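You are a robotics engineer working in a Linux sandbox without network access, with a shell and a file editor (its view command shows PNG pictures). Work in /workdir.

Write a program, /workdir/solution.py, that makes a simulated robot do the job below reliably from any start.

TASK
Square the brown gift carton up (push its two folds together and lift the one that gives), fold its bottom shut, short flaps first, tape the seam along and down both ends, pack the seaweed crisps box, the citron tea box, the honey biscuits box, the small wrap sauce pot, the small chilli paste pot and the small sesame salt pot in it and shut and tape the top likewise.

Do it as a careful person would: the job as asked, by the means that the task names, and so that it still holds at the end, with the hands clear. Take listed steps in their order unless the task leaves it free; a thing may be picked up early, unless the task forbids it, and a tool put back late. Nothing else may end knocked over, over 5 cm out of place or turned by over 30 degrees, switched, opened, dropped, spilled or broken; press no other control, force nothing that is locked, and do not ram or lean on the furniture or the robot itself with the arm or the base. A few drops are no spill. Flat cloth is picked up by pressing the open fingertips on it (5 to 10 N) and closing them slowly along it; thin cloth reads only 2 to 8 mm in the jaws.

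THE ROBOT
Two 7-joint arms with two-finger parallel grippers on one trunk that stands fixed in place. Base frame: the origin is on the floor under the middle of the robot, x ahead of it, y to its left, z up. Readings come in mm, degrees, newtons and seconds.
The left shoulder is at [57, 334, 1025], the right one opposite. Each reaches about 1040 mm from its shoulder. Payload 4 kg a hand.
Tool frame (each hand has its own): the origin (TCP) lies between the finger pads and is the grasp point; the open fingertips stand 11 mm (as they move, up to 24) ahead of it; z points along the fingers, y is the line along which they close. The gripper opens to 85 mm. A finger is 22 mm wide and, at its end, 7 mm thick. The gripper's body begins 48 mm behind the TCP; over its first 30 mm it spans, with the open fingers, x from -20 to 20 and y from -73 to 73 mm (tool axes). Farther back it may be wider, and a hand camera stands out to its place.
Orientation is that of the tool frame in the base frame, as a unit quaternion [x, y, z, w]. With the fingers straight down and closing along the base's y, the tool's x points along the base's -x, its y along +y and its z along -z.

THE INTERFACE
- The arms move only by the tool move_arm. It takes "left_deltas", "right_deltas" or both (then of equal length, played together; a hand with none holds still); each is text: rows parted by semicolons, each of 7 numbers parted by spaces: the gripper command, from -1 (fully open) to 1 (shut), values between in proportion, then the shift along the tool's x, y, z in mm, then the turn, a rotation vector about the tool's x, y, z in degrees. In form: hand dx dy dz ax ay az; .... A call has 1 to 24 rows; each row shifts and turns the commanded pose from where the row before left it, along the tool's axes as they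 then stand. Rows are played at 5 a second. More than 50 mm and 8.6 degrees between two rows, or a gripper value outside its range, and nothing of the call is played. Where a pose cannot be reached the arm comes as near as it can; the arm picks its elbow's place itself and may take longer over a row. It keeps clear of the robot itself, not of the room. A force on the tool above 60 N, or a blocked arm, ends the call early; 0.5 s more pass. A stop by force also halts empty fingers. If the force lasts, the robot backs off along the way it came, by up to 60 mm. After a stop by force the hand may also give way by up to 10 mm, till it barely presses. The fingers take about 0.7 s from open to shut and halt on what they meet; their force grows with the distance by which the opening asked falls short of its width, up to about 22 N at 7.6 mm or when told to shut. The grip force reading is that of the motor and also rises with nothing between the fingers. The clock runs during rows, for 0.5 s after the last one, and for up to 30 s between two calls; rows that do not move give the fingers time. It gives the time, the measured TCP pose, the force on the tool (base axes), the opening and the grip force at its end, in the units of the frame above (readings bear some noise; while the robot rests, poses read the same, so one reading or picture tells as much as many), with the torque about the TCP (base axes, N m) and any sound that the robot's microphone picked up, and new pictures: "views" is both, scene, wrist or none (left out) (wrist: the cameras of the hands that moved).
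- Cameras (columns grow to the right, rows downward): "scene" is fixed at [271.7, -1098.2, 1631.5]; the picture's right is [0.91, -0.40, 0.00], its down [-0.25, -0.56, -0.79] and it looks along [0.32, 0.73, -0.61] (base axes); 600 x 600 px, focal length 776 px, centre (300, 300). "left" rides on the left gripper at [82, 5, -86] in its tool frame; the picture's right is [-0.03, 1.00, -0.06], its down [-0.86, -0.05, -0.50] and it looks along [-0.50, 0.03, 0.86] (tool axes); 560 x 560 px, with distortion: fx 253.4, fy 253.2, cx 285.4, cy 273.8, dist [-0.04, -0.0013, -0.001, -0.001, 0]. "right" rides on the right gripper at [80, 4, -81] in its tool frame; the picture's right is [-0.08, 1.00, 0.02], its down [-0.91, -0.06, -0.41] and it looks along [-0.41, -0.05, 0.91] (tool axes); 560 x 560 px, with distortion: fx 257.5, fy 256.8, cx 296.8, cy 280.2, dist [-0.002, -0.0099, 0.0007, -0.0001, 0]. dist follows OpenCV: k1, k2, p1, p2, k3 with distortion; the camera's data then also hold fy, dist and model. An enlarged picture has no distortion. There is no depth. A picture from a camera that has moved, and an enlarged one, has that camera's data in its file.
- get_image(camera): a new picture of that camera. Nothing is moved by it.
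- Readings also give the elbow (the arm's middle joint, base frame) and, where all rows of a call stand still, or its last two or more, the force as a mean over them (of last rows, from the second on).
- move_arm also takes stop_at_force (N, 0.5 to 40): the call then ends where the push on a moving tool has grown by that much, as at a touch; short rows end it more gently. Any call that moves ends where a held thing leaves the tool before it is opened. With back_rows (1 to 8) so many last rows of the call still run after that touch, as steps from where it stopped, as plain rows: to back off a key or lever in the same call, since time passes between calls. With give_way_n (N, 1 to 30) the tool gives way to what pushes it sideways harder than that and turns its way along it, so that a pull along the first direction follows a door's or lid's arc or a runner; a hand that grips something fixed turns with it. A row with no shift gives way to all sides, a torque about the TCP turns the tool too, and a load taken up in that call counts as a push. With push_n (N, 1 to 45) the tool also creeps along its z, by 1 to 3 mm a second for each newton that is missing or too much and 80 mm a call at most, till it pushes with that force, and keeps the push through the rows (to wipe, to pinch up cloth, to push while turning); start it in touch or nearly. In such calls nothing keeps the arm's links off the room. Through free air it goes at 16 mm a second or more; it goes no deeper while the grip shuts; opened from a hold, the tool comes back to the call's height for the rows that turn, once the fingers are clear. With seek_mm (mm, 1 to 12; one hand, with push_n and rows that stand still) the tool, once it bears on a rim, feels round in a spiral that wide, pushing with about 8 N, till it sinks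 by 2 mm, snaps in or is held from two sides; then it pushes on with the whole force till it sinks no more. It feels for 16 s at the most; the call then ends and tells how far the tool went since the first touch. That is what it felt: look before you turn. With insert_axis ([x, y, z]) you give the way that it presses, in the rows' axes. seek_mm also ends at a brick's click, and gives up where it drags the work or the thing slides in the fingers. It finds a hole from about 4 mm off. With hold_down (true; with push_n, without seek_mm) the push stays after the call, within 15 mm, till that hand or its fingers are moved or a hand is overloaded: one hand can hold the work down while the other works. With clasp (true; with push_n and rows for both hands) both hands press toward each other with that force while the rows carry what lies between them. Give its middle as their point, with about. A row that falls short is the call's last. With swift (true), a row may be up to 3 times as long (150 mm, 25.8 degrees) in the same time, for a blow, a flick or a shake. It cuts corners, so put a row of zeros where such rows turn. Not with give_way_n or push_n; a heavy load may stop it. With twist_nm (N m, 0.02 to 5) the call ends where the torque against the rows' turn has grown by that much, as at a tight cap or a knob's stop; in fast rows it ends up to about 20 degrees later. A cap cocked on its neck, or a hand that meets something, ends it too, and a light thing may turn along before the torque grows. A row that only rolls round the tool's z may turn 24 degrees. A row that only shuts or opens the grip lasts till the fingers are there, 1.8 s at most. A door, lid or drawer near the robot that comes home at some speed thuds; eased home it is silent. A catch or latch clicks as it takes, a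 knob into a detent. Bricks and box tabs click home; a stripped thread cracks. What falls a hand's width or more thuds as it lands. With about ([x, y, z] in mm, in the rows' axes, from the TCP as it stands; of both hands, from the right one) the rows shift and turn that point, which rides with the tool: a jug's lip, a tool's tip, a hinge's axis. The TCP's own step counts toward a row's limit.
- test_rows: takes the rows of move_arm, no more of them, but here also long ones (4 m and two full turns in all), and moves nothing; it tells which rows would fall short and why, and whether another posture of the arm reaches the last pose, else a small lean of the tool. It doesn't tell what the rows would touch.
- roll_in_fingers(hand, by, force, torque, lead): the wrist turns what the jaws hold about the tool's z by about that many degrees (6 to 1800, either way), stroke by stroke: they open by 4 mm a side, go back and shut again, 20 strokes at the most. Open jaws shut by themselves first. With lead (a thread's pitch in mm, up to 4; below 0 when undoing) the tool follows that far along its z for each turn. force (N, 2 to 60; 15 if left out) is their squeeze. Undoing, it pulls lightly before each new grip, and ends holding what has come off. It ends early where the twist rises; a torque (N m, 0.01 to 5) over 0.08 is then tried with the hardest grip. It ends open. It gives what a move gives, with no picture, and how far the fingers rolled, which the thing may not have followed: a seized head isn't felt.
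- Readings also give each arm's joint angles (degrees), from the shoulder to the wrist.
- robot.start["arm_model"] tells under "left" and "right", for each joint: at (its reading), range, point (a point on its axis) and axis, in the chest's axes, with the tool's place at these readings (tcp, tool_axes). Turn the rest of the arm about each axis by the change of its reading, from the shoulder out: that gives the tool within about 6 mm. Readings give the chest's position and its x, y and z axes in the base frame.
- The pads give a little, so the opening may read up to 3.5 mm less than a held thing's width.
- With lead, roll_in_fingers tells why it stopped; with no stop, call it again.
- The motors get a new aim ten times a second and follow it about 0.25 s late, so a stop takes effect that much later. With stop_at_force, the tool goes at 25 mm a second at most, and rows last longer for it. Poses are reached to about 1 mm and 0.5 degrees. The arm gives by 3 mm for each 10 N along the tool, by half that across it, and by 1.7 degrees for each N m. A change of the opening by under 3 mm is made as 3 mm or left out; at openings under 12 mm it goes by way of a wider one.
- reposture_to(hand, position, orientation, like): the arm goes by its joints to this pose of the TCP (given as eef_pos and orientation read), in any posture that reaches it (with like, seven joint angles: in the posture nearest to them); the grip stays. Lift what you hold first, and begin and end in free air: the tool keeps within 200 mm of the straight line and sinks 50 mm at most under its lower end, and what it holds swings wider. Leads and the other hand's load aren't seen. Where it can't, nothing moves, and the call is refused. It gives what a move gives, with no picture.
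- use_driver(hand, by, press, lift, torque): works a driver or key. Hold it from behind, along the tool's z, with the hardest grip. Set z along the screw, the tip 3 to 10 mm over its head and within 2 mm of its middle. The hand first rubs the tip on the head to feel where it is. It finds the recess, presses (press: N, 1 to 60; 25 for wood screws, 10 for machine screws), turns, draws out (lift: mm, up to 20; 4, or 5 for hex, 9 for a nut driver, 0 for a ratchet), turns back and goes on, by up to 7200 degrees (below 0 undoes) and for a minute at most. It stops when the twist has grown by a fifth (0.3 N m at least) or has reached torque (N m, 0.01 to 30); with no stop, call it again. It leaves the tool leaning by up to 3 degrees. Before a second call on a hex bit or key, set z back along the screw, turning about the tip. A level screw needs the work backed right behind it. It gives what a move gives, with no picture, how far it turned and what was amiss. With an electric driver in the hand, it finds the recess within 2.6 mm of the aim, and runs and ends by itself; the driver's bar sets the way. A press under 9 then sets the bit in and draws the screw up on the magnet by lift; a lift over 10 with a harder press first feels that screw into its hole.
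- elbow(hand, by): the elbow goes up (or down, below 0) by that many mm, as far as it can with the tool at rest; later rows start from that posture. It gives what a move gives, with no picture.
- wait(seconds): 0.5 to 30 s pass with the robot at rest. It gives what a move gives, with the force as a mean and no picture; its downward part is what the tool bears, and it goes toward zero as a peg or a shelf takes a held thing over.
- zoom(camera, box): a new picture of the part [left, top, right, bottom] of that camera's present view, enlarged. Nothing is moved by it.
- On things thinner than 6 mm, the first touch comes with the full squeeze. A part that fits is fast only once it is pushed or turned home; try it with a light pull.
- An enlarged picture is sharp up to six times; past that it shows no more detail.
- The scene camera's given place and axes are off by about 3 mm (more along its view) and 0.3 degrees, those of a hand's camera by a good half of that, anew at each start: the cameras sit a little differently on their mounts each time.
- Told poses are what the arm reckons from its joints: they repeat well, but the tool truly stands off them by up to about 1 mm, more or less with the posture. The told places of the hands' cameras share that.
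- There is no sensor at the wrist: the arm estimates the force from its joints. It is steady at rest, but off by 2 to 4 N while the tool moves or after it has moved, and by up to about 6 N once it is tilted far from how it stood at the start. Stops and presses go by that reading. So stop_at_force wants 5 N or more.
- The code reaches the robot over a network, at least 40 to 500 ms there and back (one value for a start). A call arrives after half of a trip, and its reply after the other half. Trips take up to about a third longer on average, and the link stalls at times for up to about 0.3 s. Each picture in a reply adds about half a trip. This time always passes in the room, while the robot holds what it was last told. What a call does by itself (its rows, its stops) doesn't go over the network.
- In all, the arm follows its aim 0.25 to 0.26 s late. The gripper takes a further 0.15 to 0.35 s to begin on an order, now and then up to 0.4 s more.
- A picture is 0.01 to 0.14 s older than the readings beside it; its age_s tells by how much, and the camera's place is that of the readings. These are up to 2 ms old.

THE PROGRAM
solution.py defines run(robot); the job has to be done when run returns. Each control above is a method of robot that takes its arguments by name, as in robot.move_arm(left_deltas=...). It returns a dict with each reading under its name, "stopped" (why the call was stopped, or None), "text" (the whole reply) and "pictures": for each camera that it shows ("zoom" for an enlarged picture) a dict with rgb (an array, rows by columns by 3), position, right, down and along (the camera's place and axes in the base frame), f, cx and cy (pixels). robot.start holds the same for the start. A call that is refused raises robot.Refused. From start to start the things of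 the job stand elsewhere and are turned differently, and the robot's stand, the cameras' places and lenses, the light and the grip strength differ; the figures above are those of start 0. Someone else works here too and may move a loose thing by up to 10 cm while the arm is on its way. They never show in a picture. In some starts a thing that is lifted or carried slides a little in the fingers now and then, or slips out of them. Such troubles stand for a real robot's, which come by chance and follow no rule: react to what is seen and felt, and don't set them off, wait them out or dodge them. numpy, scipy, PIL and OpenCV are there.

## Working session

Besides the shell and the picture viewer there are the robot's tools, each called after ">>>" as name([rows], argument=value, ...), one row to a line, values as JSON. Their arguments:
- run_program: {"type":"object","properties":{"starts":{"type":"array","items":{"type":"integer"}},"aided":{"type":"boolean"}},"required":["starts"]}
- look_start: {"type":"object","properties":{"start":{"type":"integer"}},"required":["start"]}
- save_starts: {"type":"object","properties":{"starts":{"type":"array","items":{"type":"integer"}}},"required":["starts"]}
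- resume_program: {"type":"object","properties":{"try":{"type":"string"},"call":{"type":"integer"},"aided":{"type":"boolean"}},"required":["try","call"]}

Start 0 reads:
time: 0.0
left_eef_pos: [403.1, 655.7, 970.9]
left_orientation: [0.0, 1.0, 0.0, 0.0]
left_wrist_force: [0.0, 0.0, 0.0]
left_wrist_torque: [0.0, 0.0, 0.0]
left_width: 85.2
left_gripper_force: 0.1
left_joint angles: [-38.5, 25.8, 7.8, 87.3, -3.6, 67.1, -133.1]
left_elbow: [201.0, 448.9, 1402.9]
right_eef_pos: [500.8, -211.8, 1054.8]
right_orientation: [-0.001, 1.0, 0.0, 0.001]
right_wrist_force: [0.0, 0.0, 0.0]
right_wrist_torque: [0.0, 0.0, 0.0]
right_width: 85.2
right_gripper_force: 0.1
right_joint angles: [-20.1, 31.4, -60.2, 78.4, 27.0, 85.2, 141.7]
right_elbow: [257.9, -412.0, 1386.9]
chest position: [0.1, 0.1, 1024.9]
chest axes: [[1.0, -0.0002, 0.0], [0.0002, 1.0, 0.0], [0.0, 0.0, 1.0]]
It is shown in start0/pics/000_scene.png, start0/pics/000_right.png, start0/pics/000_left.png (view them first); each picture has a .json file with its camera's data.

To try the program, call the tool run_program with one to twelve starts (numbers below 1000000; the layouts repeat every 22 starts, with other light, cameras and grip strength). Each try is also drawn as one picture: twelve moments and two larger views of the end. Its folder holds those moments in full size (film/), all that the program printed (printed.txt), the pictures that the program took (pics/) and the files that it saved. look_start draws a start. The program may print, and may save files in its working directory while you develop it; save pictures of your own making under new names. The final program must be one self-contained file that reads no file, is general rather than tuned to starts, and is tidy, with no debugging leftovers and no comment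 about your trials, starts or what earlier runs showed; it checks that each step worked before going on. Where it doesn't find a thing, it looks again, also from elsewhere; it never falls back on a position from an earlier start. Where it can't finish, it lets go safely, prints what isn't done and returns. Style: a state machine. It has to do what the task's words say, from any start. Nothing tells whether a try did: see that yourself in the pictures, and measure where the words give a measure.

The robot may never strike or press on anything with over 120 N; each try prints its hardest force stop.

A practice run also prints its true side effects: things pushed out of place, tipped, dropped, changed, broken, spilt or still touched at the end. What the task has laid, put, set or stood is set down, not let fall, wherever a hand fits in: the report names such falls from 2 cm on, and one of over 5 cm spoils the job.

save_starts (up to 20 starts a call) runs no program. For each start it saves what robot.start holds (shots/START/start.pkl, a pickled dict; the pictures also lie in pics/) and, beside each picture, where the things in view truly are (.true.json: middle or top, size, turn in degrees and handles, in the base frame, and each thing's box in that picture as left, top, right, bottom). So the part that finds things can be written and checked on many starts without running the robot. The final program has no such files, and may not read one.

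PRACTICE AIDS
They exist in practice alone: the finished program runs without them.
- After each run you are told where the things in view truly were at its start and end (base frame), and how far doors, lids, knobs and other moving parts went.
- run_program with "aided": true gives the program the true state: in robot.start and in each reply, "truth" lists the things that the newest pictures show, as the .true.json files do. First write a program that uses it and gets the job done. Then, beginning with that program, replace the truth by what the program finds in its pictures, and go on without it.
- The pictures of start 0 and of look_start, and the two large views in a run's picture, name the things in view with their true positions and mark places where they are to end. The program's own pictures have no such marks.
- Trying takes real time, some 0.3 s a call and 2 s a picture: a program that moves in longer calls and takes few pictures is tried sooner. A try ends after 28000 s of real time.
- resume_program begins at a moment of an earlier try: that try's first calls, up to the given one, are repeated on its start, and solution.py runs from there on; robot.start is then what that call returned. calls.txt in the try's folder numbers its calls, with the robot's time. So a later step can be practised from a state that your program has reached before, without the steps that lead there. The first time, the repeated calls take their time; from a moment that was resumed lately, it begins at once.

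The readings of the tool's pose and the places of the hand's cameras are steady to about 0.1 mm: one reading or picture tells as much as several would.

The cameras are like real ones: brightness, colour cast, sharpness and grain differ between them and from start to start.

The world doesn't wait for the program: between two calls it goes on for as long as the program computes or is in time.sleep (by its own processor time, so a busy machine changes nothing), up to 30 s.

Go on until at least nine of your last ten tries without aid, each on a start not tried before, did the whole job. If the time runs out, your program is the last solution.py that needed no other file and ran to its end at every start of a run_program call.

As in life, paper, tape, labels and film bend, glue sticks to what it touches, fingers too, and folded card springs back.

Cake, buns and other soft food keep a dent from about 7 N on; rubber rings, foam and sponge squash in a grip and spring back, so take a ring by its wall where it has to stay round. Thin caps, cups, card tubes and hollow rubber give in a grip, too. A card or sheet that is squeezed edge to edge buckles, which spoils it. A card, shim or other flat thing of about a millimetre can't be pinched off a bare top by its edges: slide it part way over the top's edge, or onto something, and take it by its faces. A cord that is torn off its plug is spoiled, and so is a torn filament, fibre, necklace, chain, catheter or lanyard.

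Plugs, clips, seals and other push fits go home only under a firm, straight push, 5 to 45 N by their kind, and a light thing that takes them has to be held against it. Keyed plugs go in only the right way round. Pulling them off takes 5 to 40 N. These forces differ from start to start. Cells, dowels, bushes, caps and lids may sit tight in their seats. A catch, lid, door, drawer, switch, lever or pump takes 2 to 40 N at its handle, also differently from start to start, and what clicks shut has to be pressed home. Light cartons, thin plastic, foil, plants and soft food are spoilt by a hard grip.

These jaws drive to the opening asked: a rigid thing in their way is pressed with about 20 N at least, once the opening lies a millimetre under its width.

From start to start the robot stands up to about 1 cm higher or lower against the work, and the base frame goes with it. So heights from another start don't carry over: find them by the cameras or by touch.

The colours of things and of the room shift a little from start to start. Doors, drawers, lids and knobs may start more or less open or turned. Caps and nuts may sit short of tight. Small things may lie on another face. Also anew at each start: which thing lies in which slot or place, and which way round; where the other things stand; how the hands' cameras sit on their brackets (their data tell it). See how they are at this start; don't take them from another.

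```bash
cd /workdir && ls -laR . | head -50 && cat start0/pics/*.json && nproc && free -g && python3 -V
```

```text
.:
total 16
drwxr-xr-x  4 agent agent 4096 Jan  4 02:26 .
drwxr-xr-x 22 root  root  4096 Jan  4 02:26 ..
drwxr-xr-x  2 agent agent 4096 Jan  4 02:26 pics
drwxr-xr-x  3 agent agent 4096 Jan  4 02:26 start0

./pics:
total 8
drwxr-xr-x 2 agent agent 4096 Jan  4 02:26 .
drwxr-xr-x 4 agent agent 4096 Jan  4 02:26 ..

./start0:
total 12
drwxr-xr-x 3 agent agent 4096 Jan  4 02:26 .
drwxr-xr-x 4 agent agent 4096 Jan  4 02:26 ..
drwxr-xr-x 2 agent agent 4096 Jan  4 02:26 pics

./start0/pics:
total 1296
drwxr-xr-x 2 agent agent   4096 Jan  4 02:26 .
drwxr-xr-x 3 agent agent   4096 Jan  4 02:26 ..
-rw-r--r-- 1 agent agent    273 Jan  1  1970 000_left.json
-rw-r--r-- 1 agent agent 377153 Jan  1  1970 000_left.png
-rw-r--r-- 1 agent agent    276 Jan  1  1970 000_right.json
-rw-r--r-- 1 agent agent 399014 Jan  1  1970 000_right.png
-rw-r--r-- 1 agent agent    197 Jan  1  1970 000_scene.json
-rw-r--r-- 1 agent agent 523287 Jan  1  1970 000_scene.png
{"position": [321.2, 659.9, 1057.0], "right": [0.0263, 0.9982, 0.0538], "down": [0.8645, -0.0498, 0.5002], "along": [0.5019, 0.0333, -0.8642], "f": 253.4, "cx": 285.4, "cy": 273.8, "fy": 253.2, "dist": [-0.04, -0.0013, -0.001, -0.001, 0], "model": "radial", "age_s": 0.024}{"position": [420.9, -207.7, 1133.9], "right": [0.0756, 0.9969, -0.0229], "down": [0.908, -0.0592, 0.4148], "along": [0.4122, -0.0522, -0.9097], "f": 257.5, "cx": 296.8, "cy": 280.2, "fy": 256.8, "dist": [-0.002, -0.0099, 0.0007, -0.0001, 0], "model": "radial", "age_s": 0.02}{"position": [271.7, -1098.2, 1631.5], "right": [0.9148, -0.4038, 0.0], "down": [-0.2456, -0.5565, -0.7937], "along": [0.3205, 0.7261, -0.6083], "f": 775.8, "cx": 300.0, "cy": 300.0, "age_s":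 0.04}2
               total        used        free      shared  buff/cache   available
Mem:               3           0           3           0           0           3
Swap:              0           0           0
Python 3.13.15
```

View /workdir/start0/pics/000_scene.png

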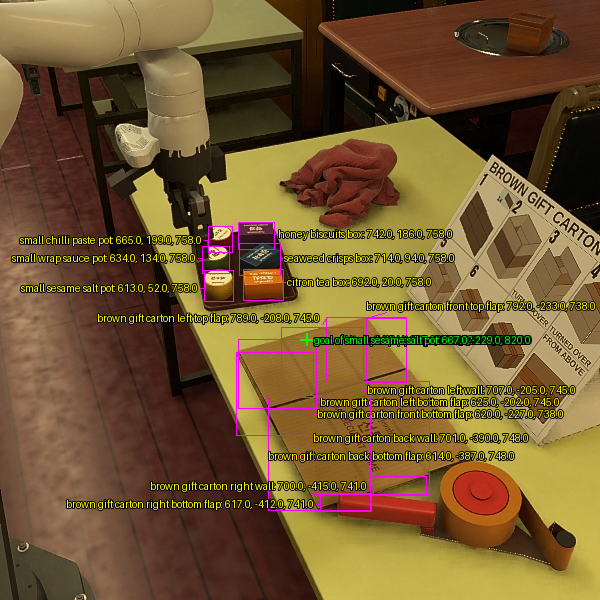

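View /workdir/start0/pics/000_right.png

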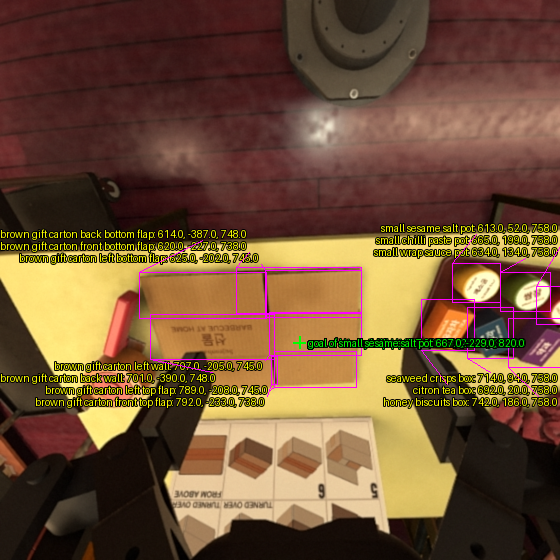

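View /workdir/start0/pics/000_left.png

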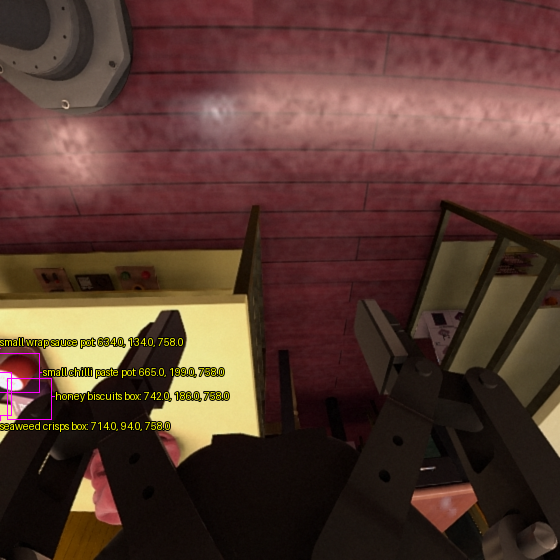

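>>> save_starts(starts=[0,1,2,3,4,5,6,7,8,9,10])

```text
shots/0: start.pkl, pics/000_scene.true.json, pics/000_right.true.json, pics/000_left.true.json
shots/1: start.pkl, pics/000_scene.true.json, pics/000_right.true.json, pics/000_left.true.json
shots/2: start.pkl, pics/000_scene.true.json, pics/000_right.true.json, pics/000_left.true.json
shots/3: start.pkl, pics/000_scene.true.json, pics/000_right.true.json, pics/000_left.true.json
shots/4: start.pkl, pics/000_scene.true.json, pics/000_right.true.json, pics/000_left.true.json
shots/5: start.pkl, pics/000_scene.true.json, pics/000_right.true.json, pics/000_left.true.json
shots/6: start.pkl, pics/000_scene.true.json, pics/000_right.true.json, pics/000_left.true.json
shots/7: start.pkl, pics/000_scene.true.json, pics/000_right.true.json, pics/000_left.true.json
shots/8: start.pkl, pics/000_scene.true.json, pics/000_right.true.json, pics/000_left.true.json
shots/9: start.pkl, pics/000_scene.true.json, pics/000_right.true.json, pics/000_left.true.json
shots/10: start.pkl, pics/000_scene.true.json, pics/000_right.true.json, pics/000_left.true.json
```

```bash
cd /workdir && ls -R shots/0 && cat shots/0/pics/000_scene.true.json && python3 -c "
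import pickle
d=pickle.load(open('shots/0/start.pkl','rb'))
for k,v in d.items():
    if k!='pictures': print(k, ':', v)
print({k:list(v.keys()) for k,v in d['pictures'].items()})
"; pip list 2>/dev/null
```

```text
shots/0:
pics
start.pkl

shots/0/pics:
000_left.json
000_left.png
000_left.true.json
000_right.json
000_right.png
000_right.true.json
000_scene.json
000_scene.png
000_scene.true.json
{"time_s": 0.0, "things": [{"name": "seaweed crisps box", "centre": [714.0, 94.0, 758.0], "size": [72.0, 46.0, 36.0], "yaw": -153.0, "tilt": 0, "foot_top_z": [740.0, 776.0], "box": [239, 243, 280, 275]}, {"name": "brown gift carton inside", "top": [667.0, -229.0, 820.0], "size": [198.0, 148.0], "yaw": -92.0}, {"name": "citron tea box", "centre": [692.0, 20.0, 758.0], "size": [72.0, 46.0, 36.0], "yaw": 162.0, "tilt": 0, "foot_top_z": [740.0, 776.0], "box": [243, 269, 283, 300]}, {"name": "honey biscuits box", "centre": [742.0, 186.0, 758.0], "size": [72.0, 46.0, 36.0], "yaw": 159.0, "tilt": 0, "foot_top_z": [740.0, 776.0], "box": [238, 222, 274, 249]}, {"name": "small wrap sauce pot", "centre": [634.0, 134.0, 758.0], "size": [54.0, 54.0, 36.0], "yaw": 110.0, "tilt": 0, "foot_top_z": [740.0, 776.0], "box": [202, 246, 229, 273]}, {"name": "small chilli paste pot", "centre": [665.0, 199.0, 758.0], "size": [54.0, 54.0, 36.0], "yaw": 37.0, "tilt": 0, "foot_top_z": [740.0, 776.0], "box": [208, 226, 232, 252]}, {"name": "small sesame salt pot", "centre": [613.0, 52.0, 758.0], "size": [54.0, 54.0, 36.0], "yaw": 158.0, "tilt": 0, "foot_top_z": [740.0, 776.0], "box": [204, 270, 233, 301]}, {"name": "brown gift carton left bottom flap", "centre": [625.0, -202.0, 745.0], "handles": [[591.0, -227.0, 746.0]], "moves": "turns", "axis": [-0.03, -1.0, 0.03], "pivot": [665.0, -204.0, 745.0], "now":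 0.0, "shut_open": [90.0, 0.0], "box": [238, 339, 316, 408]}, {"name": "brown gift carton front bottom flap", "centre": [620.0, -227.0, 738.0], "handles": [[589.0, -192.0, 738.0]], "moves": "turns", "axis": [0.03, 1.0, 0.0], "pivot": [661.0, -229.0, 738.0], "now": 0.0, "shut_open": [90.0, 0.0], "box": [236, 352, 313, 435]}, {"name": "brown gift carton back bottom flap", "centre": [614.0, -387.0, 748.0], "handles": [[581.0, -420.0, 748.0]], "moves": "turns", "axis": [-0.03, -1.0, 0.0], "pivot": [655.0, -388.0, 748.0], "now": 0.0, "shut_open": [90.0, 0.0], "box": [268, 397, 370, 510]}, {"name": "brown gift carton left wall", "centre": [707.0, -205.0, 745.0], "moves": "turns", "axis": [-1.0, 0.03, 0.0], "pivot": [704.0, -285.0, 746.0], "now": 2.0, "shut_open": [90.0, 0.0], "box": [281, 327, 363, 395]}, {"name": "brown gift carton right bottom flap", "centre": [617.0, -412.0, 741.0], "handles": [[586.0, -385.0, 740.0]], "moves": "turns", "axis": [0.03, 1.0, -0.03], "pivot": [658.0, -414.0, 741.0], "now": -0.0, "shut_open": [90.0, 0.0], "box": [320, 493, 371, 511]}, {"name": "brown gift carton back wall", "centre": [701.0, -390.0, 748.0], "moves": "turns", "axis": [-1.0, 0.03, 0.0], "pivot": [697.0, -495.0, 746.0], "now": 178.0, "shut_open": [90.0, 0.0], "box": [313, 381, 429, 494]}, {"name": "brown gift carton right wall", "centre": [700.0, -415.0, 741.0], "moves": "turns", "axis": [-1.0, 0.03, 0.0], "pivot": [703.0, -335.0, 740.0], "now": 2.0, "shut_open": [90.0, 0.0], "box": [373, 476, 426, 495]}, {"name": "brown gift carton left top flap", "centre": [789.0, -208.0, 745.0], "handles": [[822.0, -209.0, 745.0]], "moves": "turns", "axis": [0.03, 1.0, -0.03], "pivot": [749.0, -206.0, 745.0], "now": 0.0, "shut_open": [90.0, 0.0], "box": [326, 317, 406, 381]}, {"name": "brown gift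 carton front top flap", "centre": [792.0, -233.0, 738.0], "handles": [[825.0, -234.0, 738.0]], "moves": "turns", "axis": [-0.03, -1.0, 0.0], "pivot": [752.0, -232.0, 738.0], "now": 0.0, "shut_open": [90.0, 0.0], "box": [366, 318, 406, 382]}]}stopped : None
text : time: 0.0
left_eef_pos: [403.1, 655.7, 970.9]
left_orientation: [0.0, 1.0, 0.0, 0.0]
left_wrist_force: [0.0, 0.0, 0.0]
left_wrist_torque: [0.0, 0.0, 0.0]
left_width: 85.2
left_gripper_force: 0.1
left_joint angles: [-38.5, 25.8, 7.8, 87.3, -3.6, 67.1, -133.1]
left_elbow: [201.0, 448.9, 1402.9]
right_eef_pos: [500.8, -211.8, 1054.8]
right_orientation: [-0.001, 1.0, 0.0, 0.001]
right_wrist_force: [0.0, 0.0, 0.0]
right_wrist_torque: [0.0, 0.0, 0.0]
right_width: 85.2
right_gripper_force: 0.1
right_joint angles: [-20.1, 31.4, -60.2, 78.4, 27.0, 85.2, 141.7]
right_elbow: [257.9, -412.0, 1386.9]
chest position: [0.1, 0.1, 1024.9]
chest axes: [[1.0, -0.0002, 0.0], [0.0002, 1.0, 0.0], [0.0, 0.0, 1.0]]
time : 0.0
left_eef_pos : [403.1, 655.7, 970.9]
left_orientation : [0.0, 1.0, 0.0, 0.0]
left_wrist_force : [0.0, 0.0, 0.0]
left_wrist_torque : [0.0, 0.0, 0.0]
left_width : 85.2
left_gripper_force : 0.1
left_joint angles : [-38.5, 25.8, 7.8, 87.3, -3.6, 67.1, -133.1]
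left_elbow : [201.0, 448.9, 1402.9]
right_eef_pos : [500.8, -211.8, 1054.8]
right_orientation : [-0.001, 1.0, 0.0, 0.001]
right_wrist_force : [0.0, 0.0, 0.0]
right_wrist_torque : [0.0, 0.0, 0.0]
right_width : 85.2
right_gripper_force : 0.1
right_joint angles : [-20.1, 31.4, -60.2, 78.4, 27.0, 85.2, 141.7]
right_elbow : [257.9, -412.0, 1386.9]
chest position : [0.1, 0.1, 1024.9]
chest axes : [[1.0, -0.0002, 0.0], [0.0002, 1.0, 0.0], [0.0, 0.0, 1.0]]
arm_model : {'left': {'at': [-38.53, 25.82, 7.76, 87.32, -3.63, 67.1, -133.05], 'range': [[-175.0, 175.0], [-126.0, 126.0], [-175.0, 175.0], [2.0, 145.0], [-175.0, 175.0], [-117.0, 117.0], [-175.0, 175.0]], 'point': [[60.0, 330.0, -128.4], [56.7, 334.2, 0.0], [124.4, 396.3, 189.4], [200.6, 448.9, 378.4], [336.2, 584.7, 296.9], [403.0, 655.9, 255.7], [403.1, 655.9, 88.2]], 'axis': [[0.0, 0.0, -1.0], [-0.6229, 0.7823, 0.0], [0.3407, 0.2713, 0.9002], [-0.7123, 0.6994, 0.0588], [0.6289, 0.6732, -0.389], [-0.7306, 0.6828, 0.0004], [-0.0002, 0.0004, -1.0]], 'slides': [False, False, False, False, False, False, False], 'tcp': [403.0, 655.9, -53.8], 'tool_axes': [[-1.0, 0.0002, 0.0002], [0.0002, 1.0, 0.0004], [-0.0002, 0.0004, -1.0]]}, 'right': {'at': [-20.06, 31.38, -60.19, 78.37, 27.0, 85.22, 141.7], 'range': [[-175.0, 175.0], [-126.0, 126.0], [-175.0, 175.0], [2.0, 145.0], [-175.0, 175.0], [-117.0, 117.0], [-175.0, 175.0]], 'point': [[60.0, -330.0, -128.4], [58.2, -335.0, 0.0], [158.9, -378.6, 179.6], [258.4, -411.6, 362.1], [417.8, -277.8, 348.0], [500.3, -212.0, 339.4], [500.5, -211.8, 171.9]], 'axis': [[0.0, 0.0, 1.0], [0.3429, 0.9394, 0.0], [-0.4891, 0.1786, -0.8537], [-0.5253, 0.7211, 0.4518], [-0.7806, -0.6198, 0.0815], [-0.6219, 0.7831, -0.0008], [-0.0019, -0.0005, 1.0]], 'slides': [False, False, False, False, False, False, False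], 'tcp': [500.8, -211.7, 29.9], 'tool_axes': [[-1.0, -0.0026, -0.0019], [-0.0026, 1.0, 0.0005], [0.0019, 0.0005, -1.0]]}}
{'scene': ['position', 'right', 'down', 'along', 'f', 'cx', 'cy', 'age_s', 'rgb'], 'right': ['position', 'right', 'down', 'along', 'f', 'cx', 'cy', 'fy', 'dist', 'model', 'age_s', 'rgb'], 'left': ['position', 'right', 'down', 'along', 'f', 'cx', 'cy', 'fy', 'dist', 'model', 'age_s', 'rgb']}
```

>>> save_starts(starts=[11,12,13,14,15,16,17,18,19,20,21])

```text
shots/11: start.pkl, pics/000_scene.true.json, pics/000_right.true.json, pics/000_left.true.json
shots/12: start.pkl, pics/000_scene.true.json, pics/000_right.true.json, pics/000_left.true.json
shots/13: start.pkl, pics/000_scene.true.json, pics/000_right.true.json, pics/000_left.true.json
shots/14: start.pkl, pics/000_scene.true.json, pics/000_right.true.json, pics/000_left.true.json
shots/15: start.pkl, pics/000_scene.true.json, pics/000_right.true.json, pics/000_left.true.json
shots/16: start.pkl, pics/000_scene.true.json, pics/000_right.true.json, pics/000_left.true.json
shots/17: start.pkl, pics/000_scene.true.json, pics/000_right.true.json, pics/000_left.true.json
shots/18: start.pkl, pics/000_scene.true.json, pics/000_right.true.json, pics/000_left.true.json
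shots/19: start.pkl, pics/000_scene.true.json, pics/000_right.true.json, pics/000_left.true.json
shots/20: start.pkl, pics/000_scene.true.json, pics/000_right.true.json, pics/000_left.true.json
shots/21: start.pkl, pics/000_scene.true.json, pics/000_right.true.json, pics/000_left.true.json
```

```bash
cd /workdir && mkdir -p v && python3 -c "
from PIL import Image
for g in range(2):
    W=Image.new('RGB',(4*500,3*500))
    for i in range(12):
        s=g*12+i
        if s>21: break
        W.paste(Image.open(f'shots/{s}/pics/000_scene.png').resize((500,500)),((i%4)*500,(i//4)*500))
    W.save(f'v/scenes{g}.png')
"; python3 -c "
import numpy, scipy, cv2, PIL; print(numpy.__version__, scipy.__version__, cv2.__version__, PIL.__version__)
try:
    import matplotlib; print('mpl')
except Exception as e: print(e)
"
```

```text
2.3.5 1.16.1 4.12.0 12.3.0
No module named 'matplotlib'
```

View /workdir/v/scenes0.png

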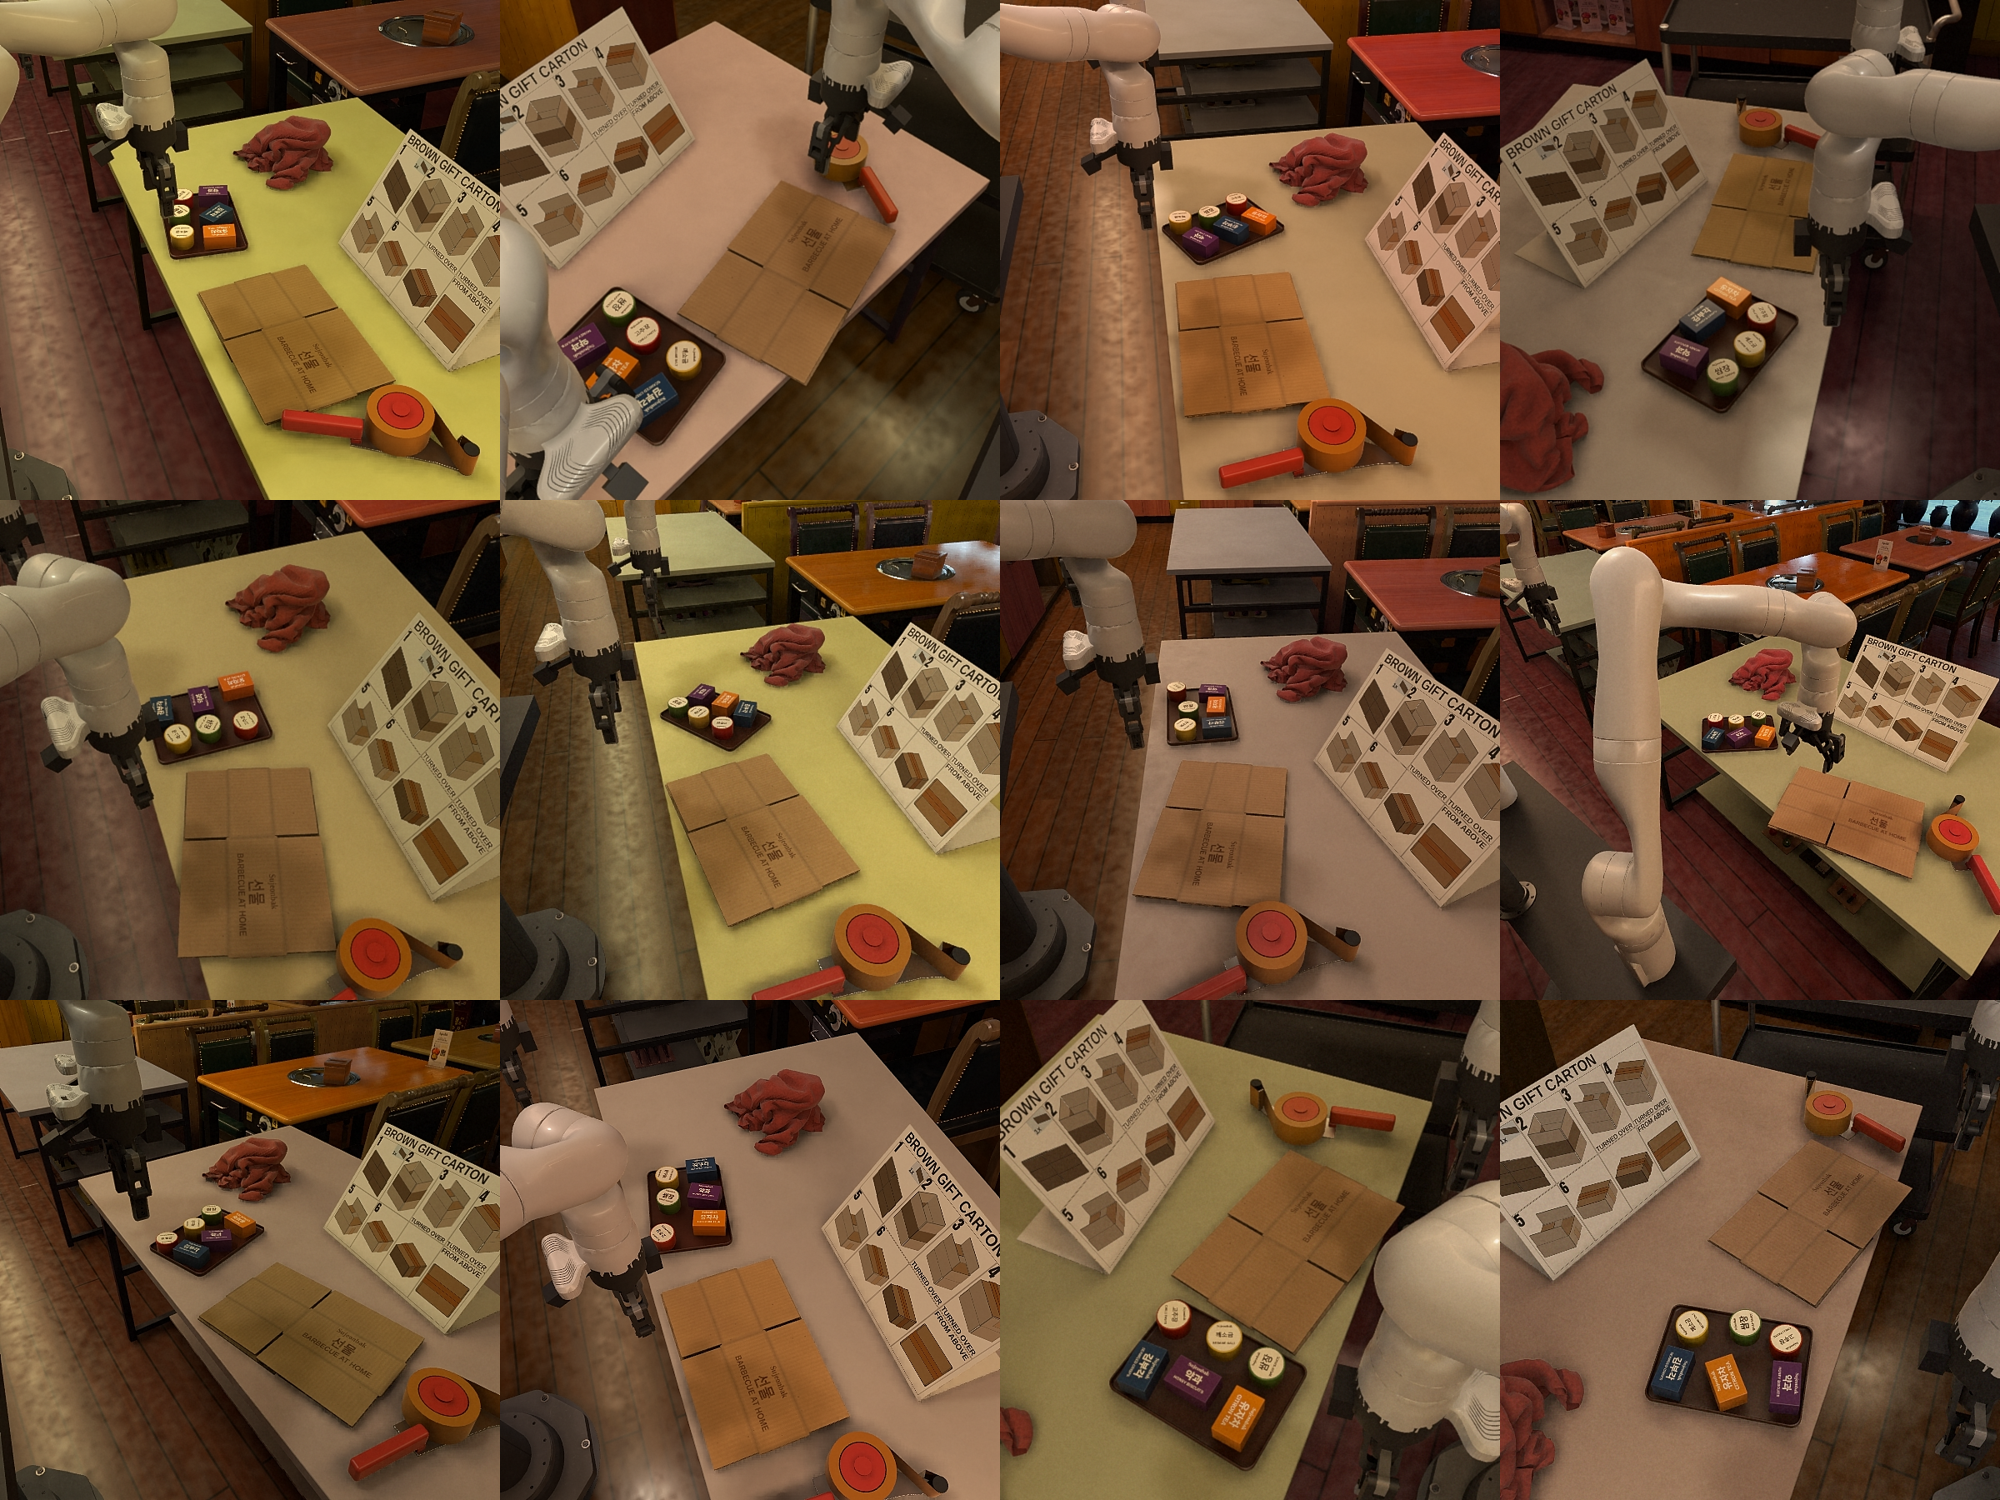

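View /workdir/v/scenes1.png

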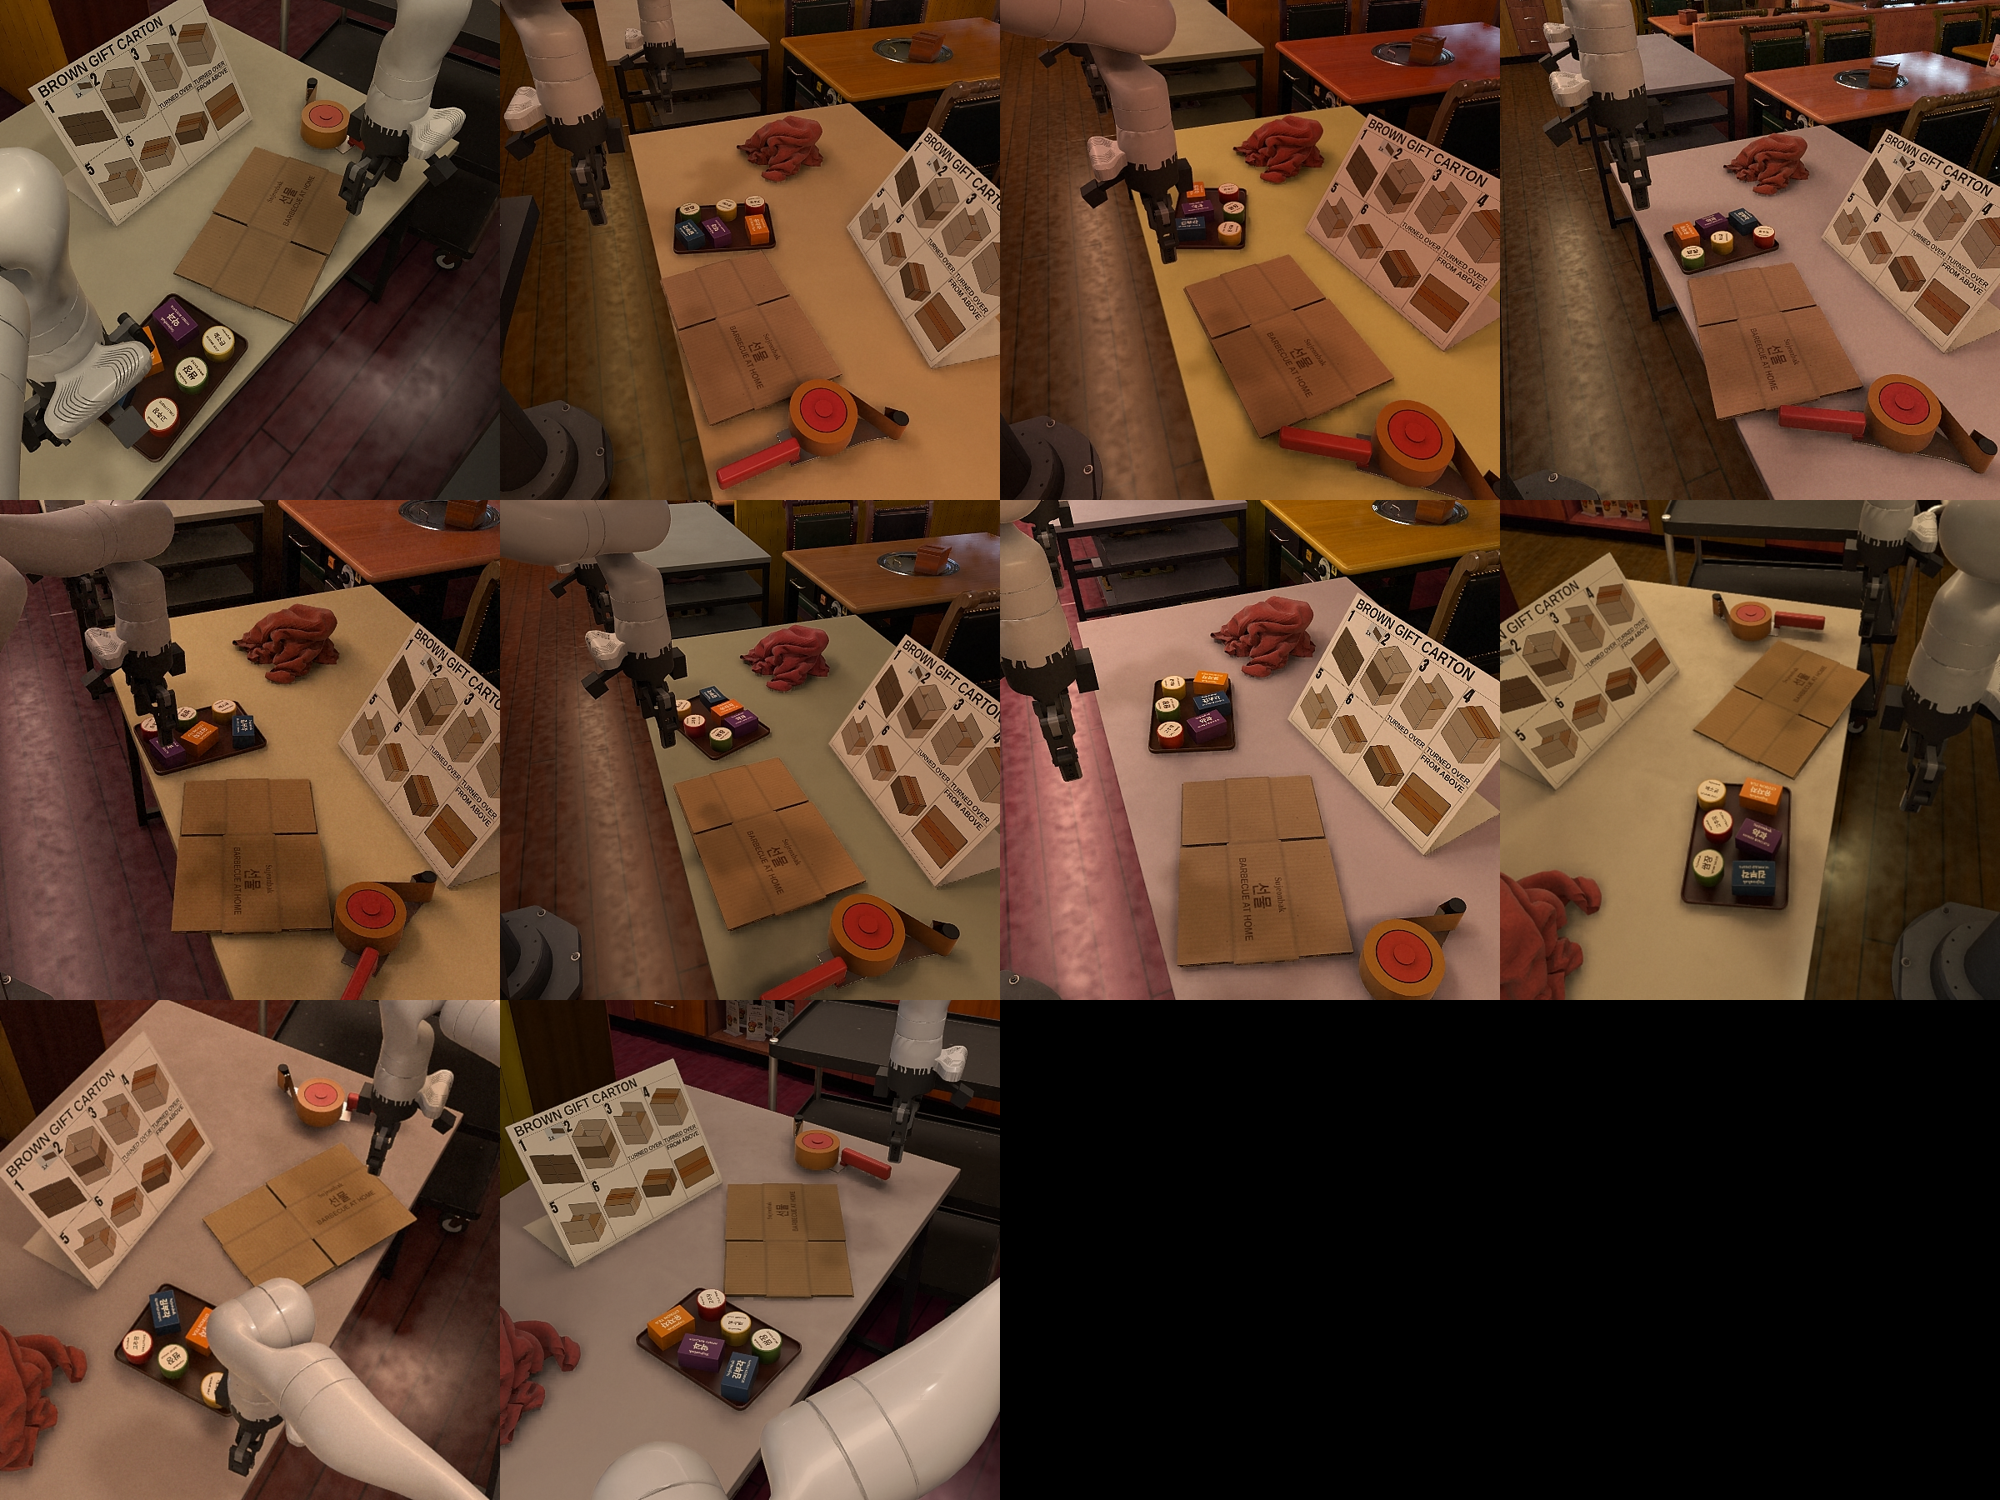

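```bash
cd /workdir && cat > tab.py <<'E'
import json,pickle,glob
for s in range(22):
    T={}
    for c in ['scene','right','left']:
        for t in json.load(open(f'shots/{s}/pics/000_{c}.true.json'))['things']: T[t['name']]=t
    d=pickle.load(open(f'shots/{s}/start.pkl','rb'))
    i=T.get('brown gift carton inside')
    print(s, i and (i['top'],i['size'],i['yaw']), 'L',d['left_eef_pos'],'R',d['right_eef_pos'],'cam',d['pictures']['scene']['position'], d['pictures']['scene']['f'])
    print('    ',[(t['centre'][:2],t['size']) for n,t in T.items() if 'size' in t and 'centre' in t][::3], [n for n in T if 'carton' not in n and 'pot' not in n and 'box' not in n])
E
python3 tab.py; python3 - <<'E'
import json
T={}
for s in [1]:
  for c in ['scene','right','left']:
    for t in json.load(open(f'/workdir/shots/{s}/pics/000_{c}.true.json'))['things']: T[t['name']]=t
for n in sorted(T): 
    T[n].pop('box',0); print(T[n])
E
```

```text
0 ([667.0, -229.0, 820.0], [198.0, 148.0], -92.0) L [403.1, 655.7, 970.9] R [500.8, -211.8, 1054.8] cam [  271.7 -1098.2  1631.5] 775.8
     [([714.0, 94.0], [72.0, 46.0, 36.0]), ([634.0, 134.0], [54.0, 54.0, 36.0])] []
1 ([528.0, -280.0, 818.0], [198.0, 148.0], -86.0) L [529.4, 124.6, 1007.2] R [565.2, -448.7, 968.6] cam [ 304.5  160.8 1564.6] 668.3
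     [([568.0, -277.0], [210.0, 91.0, 4.0]), ([761.0, -20.0], [72.0, 46.0, 36.0]), ([612.0, -99.0], [54.0, 54.0, 36.0])] ['red tape gun']
2 ([629.0, -204.0, 830.0], [198.0, 148.0], -92.0) L [512.3, 181.4, 1048.5] R [504.8, -200.0, 1009.0] cam [  514.7 -1150.   1603.9] 751.6
     [([669.0, -205.0], [210.0, 91.0, 4.0]), ([617.0, 16.0], [72.0, 46.0, 36.0]), ([579.0, 106.0], [54.0, 54.0, 36.0])] ['goods tray']
3 ([591.0, -356.0, 817.0], [198.0, 148.0], -102.0) L [537.6, 77.7, 998.6] R [455.2, -297.1, 1039.4] cam [ 631.6  747.4 1672.5] 824.2
     [([630.0, -364.0], [210.0, 91.0, 4.0]), ([761.0, -7.0], [72.0, 46.0, 36.0]), ([650.0, -27.0], [54.0, 54.0, 36.0])] ['goods tray']
4 ([671.0, -160.0, 821.0], [198.0, 148.0], -115.0) L [484.1, 246.9, 1050.0] R [516.3, -169.6, 982.5] cam [ 472.6 -621.9 1601.5] 617.4
     [([707.0, -177.0], [210.0, 91.0, 4.0]), ([735.0, 111.0], [72.0, 46.0, 36.0]), ([651.0, 42.0], [54.0, 54.0, 36.0])] []
5 ([629.0, -39.0, 814.0], [198.0, 148.0], -75.0) L [525.8, 474.7, 965.9] R [458.4, -37.6, 965.0] cam [ 583.4 -667.  1390.5] 514.1
     [([667.0, -29.0], [210.0, 91.0, 4.0]), ([629.0, 355.0], [72.0, 46.0, 36.0]), ([613.0, 255.0], [54.0, 54.0, 36.0])] ['goods tray']
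6 ([616.0, -192.0, 828.0], [198.0, 148.0], -114.0) L [422.6, 182.2, 1075.3] R [487.7, -239.8, 994.2] cam [ 489.5 -871.5 1437.4] 533.2
     [([686.0, 15.0], [72.0, 46.0, 36.0]), ([633.0, 105.0], [54.0, 54.0, 36.0])] []
7 ([571.0, -394.0, 824.0], [198.0, 148.0], -76.0) L [461.5, 583.6, 1038.3] R [506.4, -384.3, 995.6] cam [ -52.9 -675.6 1558.5] 455.8
     [([621.0, 26.0], [72.0, 46.0, 36.0]), ([800.0, -20.0], [54.0, 54.0, 36.0])] []
8 ([649.0, -175.0, 819.0], [198.0, 148.0], -72.0) L [497.1, 220.3, 1020.7] R [437.9, -141.1, 1061.4] cam [ 315.6 -721.9 1383.3] 535.0
     [([687.0, -163.0], [210.0, 91.0, 4.0]), ([676.0, 100.0], [72.0, 46.0, 36.0]), ([649.0, 175.0], [54.0, 54.0, 36.0])] ['goods tray']
9 ([636.0, -169.0, 822.0], [198.0, 148.0], -97.0) L [469.0, 274.6, 1050.6] R [503.0, -205.9, 993.0] cam [ 500.3 -586.4 1623.1] 581.5
     [([675.0, -173.0], [210.0, 91.0, 4.0]), ([749.0, 130.0], [72.0, 46.0, 36.0]), ([692.0, 221.0], [54.0, 54.0, 36.0])] []
10 ([639.0, -94.0, 815.0], [198.0, 148.0], -112.0) L [492.4, 230.2, 982.5] R [441.9, -127.5, 1044.8] cam [ 567.3  439.9 1561.2] 697.6
     [([675.0, -108.0], [210.0, 91.0, 4.0]), ([730.0, 124.0], [72.0, 46.0, 36.0]), ([704.0, 48.0], [54.0, 54.0, 36.0])] ['goods tray']
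11 ([649.0, -269.0, 827.0], [198.0, 148.0], -112.0) L [442.4, 126.0, 1041.9] R [453.0, -300.3, 1069.5] cam [ 586.1  394.4 1576. ] 658.4
     [([685.0, -283.0], [210.0, 91.0, 4.0]), ([622.0, 28.0], [72.0, 46.0, 36.0]), ([797.0, -29.0], [54.0, 54.0, 36.0])] ['goods tray']
12 ([617.0, -188.0, 820.0], [198.0, 148.0], -71.0) L [491.9, 230.3, 1056.7] R [485.7, -244.2, 1011.6] cam [ 237.9  263.6 1615.2] 660.6
     [([654.0, -175.0], [210.0, 91.0, 4.0]), ([646.0, 34.0], [72.0, 46.0, 36.0]), ([564.0, 9.0], [54.0, 54.0, 36.0])] ['goods tray']
13 ([607.0, -24.0, 820.0], [198.0, 148.0], -79.0) L [571.4, 430.1, 992.5] R [454.9, -67.8, 1060.4] cam [ 573.9 -633.9 1442.7] 513.3
     [([646.0, -16.0], [210.0, 91.0, 4.0]), ([648.0, 179.0], [72.0, 46.0, 36.0]), ([686.0, 263.0], [54.0, 54.0, 36.0])] ['goods tray']
14 ([642.0, -177.0, 814.0], [198.0, 148.0], -86.0) L [477.7, 259.0, 1015.9] R [505.3, -200.5, 967.6] cam [ 432.2 -762.5 1404.2] 547.5
     [([681.0, -175.0], [210.0, 91.0, 4.0]), ([648.0, 145.0], [72.0, 46.0, 36.0]), ([692.0, 34.0], [54.0, 54.0, 36.0])] []
15 ([623.0, -48.0, 819.0], [198.0, 148.0], -101.0) L [475.4, 263.6, 1077.0] R [451.4, -86.4, 1071.3] cam [ 355.4 -683.4 1378.1] 532.8
     [([763.0, 211.0], [72.0, 46.0, 36.0]), ([592.0, 116.0], [54.0, 54.0, 36.0]), ([684.0, 176.0], [180.0, 250.0, 12.0])] ['goods tray']
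16 ([618.0, -223.0, 826.0], [198.0, 148.0], -118.0) L [513.8, 176.5, 1018.6] R [488.6, -238.3, 1021.9] cam [  205.8 -1041.4  1637.9] 807.4
     [([653.0, -242.0], [210.0, 91.0, 4.0]), ([592.0, -8.0], [72.0, 46.0, 36.0]), ([759.0, 58.0], [54.0, 54.0, 36.0])] ['goods tray']
17 ([617.0, -317.0, 826.0], [198.0, 148.0], -98.0) L [532.8, 105.5, 991.6] R [501.3, -315.5, 991.6] cam [ 339.4 -903.7 1423.9] 545.9
     [([656.0, -323.0], [210.0, 91.0, 4.0]), ([771.0, -100.0], [72.0, 46.0, 36.0]), ([662.0, 26.0], [54.0, 54.0, 36.0])] []
18 ([669.0, -49.0, 821.0], [198.0, 148.0], -106.0) L [481.7, 401.3, 1047.1] R [446.9, -107.8, 1046.3] cam [ 486.  -629.2 1480.9] 634.6
     [([707.0, -60.0], [210.0, 91.0, 4.0]), ([704.0, 197.0], [72.0, 46.0, 36.0]), ([674.0, 353.0], [54.0, 54.0, 36.0])] ['goods tray']
19 ([633.0, -190.0, 814.0], [198.0, 148.0], -111.0) L [435.6, 147.6, 1054.1] R [503.9, -204.3, 1037.3] cam [ 550.1  561.5 1540.1] 608.9
     [([670.0, -205.0], [210.0, 91.0, 4.0]), ([629.0, 98.0], [72.0, 46.0, 36.0]), ([735.0, 21.0], [54.0, 54.0, 36.0])] []
20 ([640.0, -294.0, 815.0], [198.0, 148.0], -124.0) L [523.3, 146.3, 984.7] R [509.7, -365.5, 1019.7] cam [ 410.8  433.3 1891.7] 824.2
     [([672.0, -316.0], [210.0, 91.0, 4.0]), ([629.0, -47.0], [72.0, 46.0, 36.0]), ([647.0, 37.0], [54.0, 54.0, 36.0])] ['goods tray']
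21 ([618.0, -291.0, 833.0], [198.0, 148.0], -70.0) L [450.6, 599.1, 1029.5] R [467.0, -277.9, 1073.0] cam [ 358.9  740.  1673.4] 824.2
     [([655.0, -278.0], [210.0, 91.0, 4.0]), ([711.0, 24.0], [72.0, 46.0, 36.0]), ([676.0, -49.0], [54.0, 54.0, 36.0])] []
{'name': 'brown gift carton', 'centre': [568.0, -277.0, 736.0], 'size': [210.0, 91.0, 4.0], 'yaw': -86.0, 'tilt': 0, 'foot_top_z': [734.0, 738.0]}
{'name': 'brown gift carton back bottom flap', 'centre': [492.0, -443.0, 745.0], 'handles': [[462.0, -479.0, 745.0]], 'moves': 'turns', 'axis': [0.07, -1.0, 0.0], 'pivot': [533.0, -440.0, 745.0], 'now': 0.0, 'shut_open': [90.0, 0.0]}
{'name': 'brown gift carton back top flap', 'centre': [665.0, -431.0, 745.0], 'handles': [[697.0, -429.0, 745.0]], 'moves': 'turns', 'axis': [-0.07, 1.0, 0.0], 'pivot': [624.0, -434.0, 745.0], 'now': 0.0, 'shut_open': [90.0, 0.0]}
{'name': 'brown gift carton back wall', 'centre': [578.0, -437.0, 745.0], 'moves': 'turns', 'axis': [-1.0, -0.07, 0.0], 'pivot': [585.0, -542.0, 743.0], 'now': 178.0, 'shut_open': [90.0, 0.0]}
{'name': 'brown gift carton front bottom flap', 'centre': [482.0, -283.0, 736.0], 'handles': [[447.0, -251.0, 736.0]], 'moves': 'turns', 'axis': [-0.07, 1.0, 0.0], 'pivot': [522.0, -280.0, 736.0], 'now': 0.0, 'shut_open': [90.0, 0.0]}
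{'name': 'brown gift carton front top flap', 'centre': [654.0, -272.0, 736.0], 'handles': [[686.0, -270.0, 736.0]], 'moves': 'turns', 'axis': [0.07, -1.0, 0.0], 'pivot': [614.0, -274.0, 736.0], 'now': 0.0, 'shut_open': [90.0, 0.0]}
{'name': 'brown gift carton inside', 'top': [528.0, -280.0, 818.0], 'size': [198.0, 148.0], 'yaw': -86.0}
{'name': 'brown gift carton left bottom flap', 'centre': [484.0, -258.0, 743.0], 'handles': [[454.0, -286.0, 744.0]], 'moves': 'turns', 'axis': [0.07, -1.0, 0.03], 'pivot': [525.0, -255.0, 743.0], 'now': 0.0, 'shut_open': [90.0, 0.0]}
{'name': 'brown gift carton left wall', 'centre': [566.0, -252.0, 743.0], 'moves': 'turns', 'axis': [-1.0, -0.07, 0.0], 'pivot': [572.0, -332.0, 744.0], 'now': 2.0, 'shut_open': [90.0, 0.0]}
{'name': 'citron tea box', 'centre': [684.0, -15.0, 756.0], 'size': [72.0, 46.0, 36.0], 'yaw': -86.0, 'tilt': 0, 'foot_top_z': [738.0, 774.0]}
{'name': 'honey biscuits box', 'centre': [761.0, -20.0, 756.0], 'size': [72.0, 46.0, 36.0], 'yaw': 72.0, 'tilt': 0, 'foot_top_z': [738.0, 774.0]}
{'name': 'red tape gun', 'centre': [607.0, -634.0, 763.0], 'size': [307.0, 125.0, 58.0], 'yaw': -37.0, 'tilt': 0, 'foot_top_z': [734.0, 792.0], 'handles': [[522.0, -592.0, 763.0]]}
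{'name': 'seaweed crisps box', 'centre': [611.0, -18.0, 756.0], 'size': [72.0, 46.0, 36.0], 'yaw': 73.0, 'tilt': 0, 'foot_top_z': [738.0, 774.0]}
{'name': 'small chilli paste pot', 'centre': [693.0, -95.0, 756.0], 'size': [54.0, 54.0, 36.0], 'yaw': -102.0, 'tilt': 0, 'foot_top_z': [738.0, 774.0]}
{'name': 'small sesame salt pot', 'centre': [612.0, -99.0, 756.0], 'size': [54.0, 54.0, 36.0], 'yaw': 130.0, 'tilt': 0, 'foot_top_z': [738.0, 774.0]}
{'name': 'small wrap sauce pot', 'centre': [761.0, -110.0, 756.0], 'size': [54.0, 54.0, 36.0], 'yaw': 91.0, 'tilt': 0, 'foot_top_z': [738.0, 774.0]}
```

```bash
cd /workdir && cat > solution.py <<'E'
import numpy as np, os
def run(robot):
    print(os.getcwd())
    for t in robot.start.get('truth',[]): print(t)
    for box in ([20,0,320,280],[30,60,180,210],[140,0,290,150],[90,140,230,280],[180,70,320,210],[340,80,460,200]):
        r=robot.zoom(camera='scene',box=box)
        print(r['text'])
        print({k:(v if k!='rgb' else v.shape) for k,v in r['pictures']['zoom'].items()})
E
```

```text
(no output)
```

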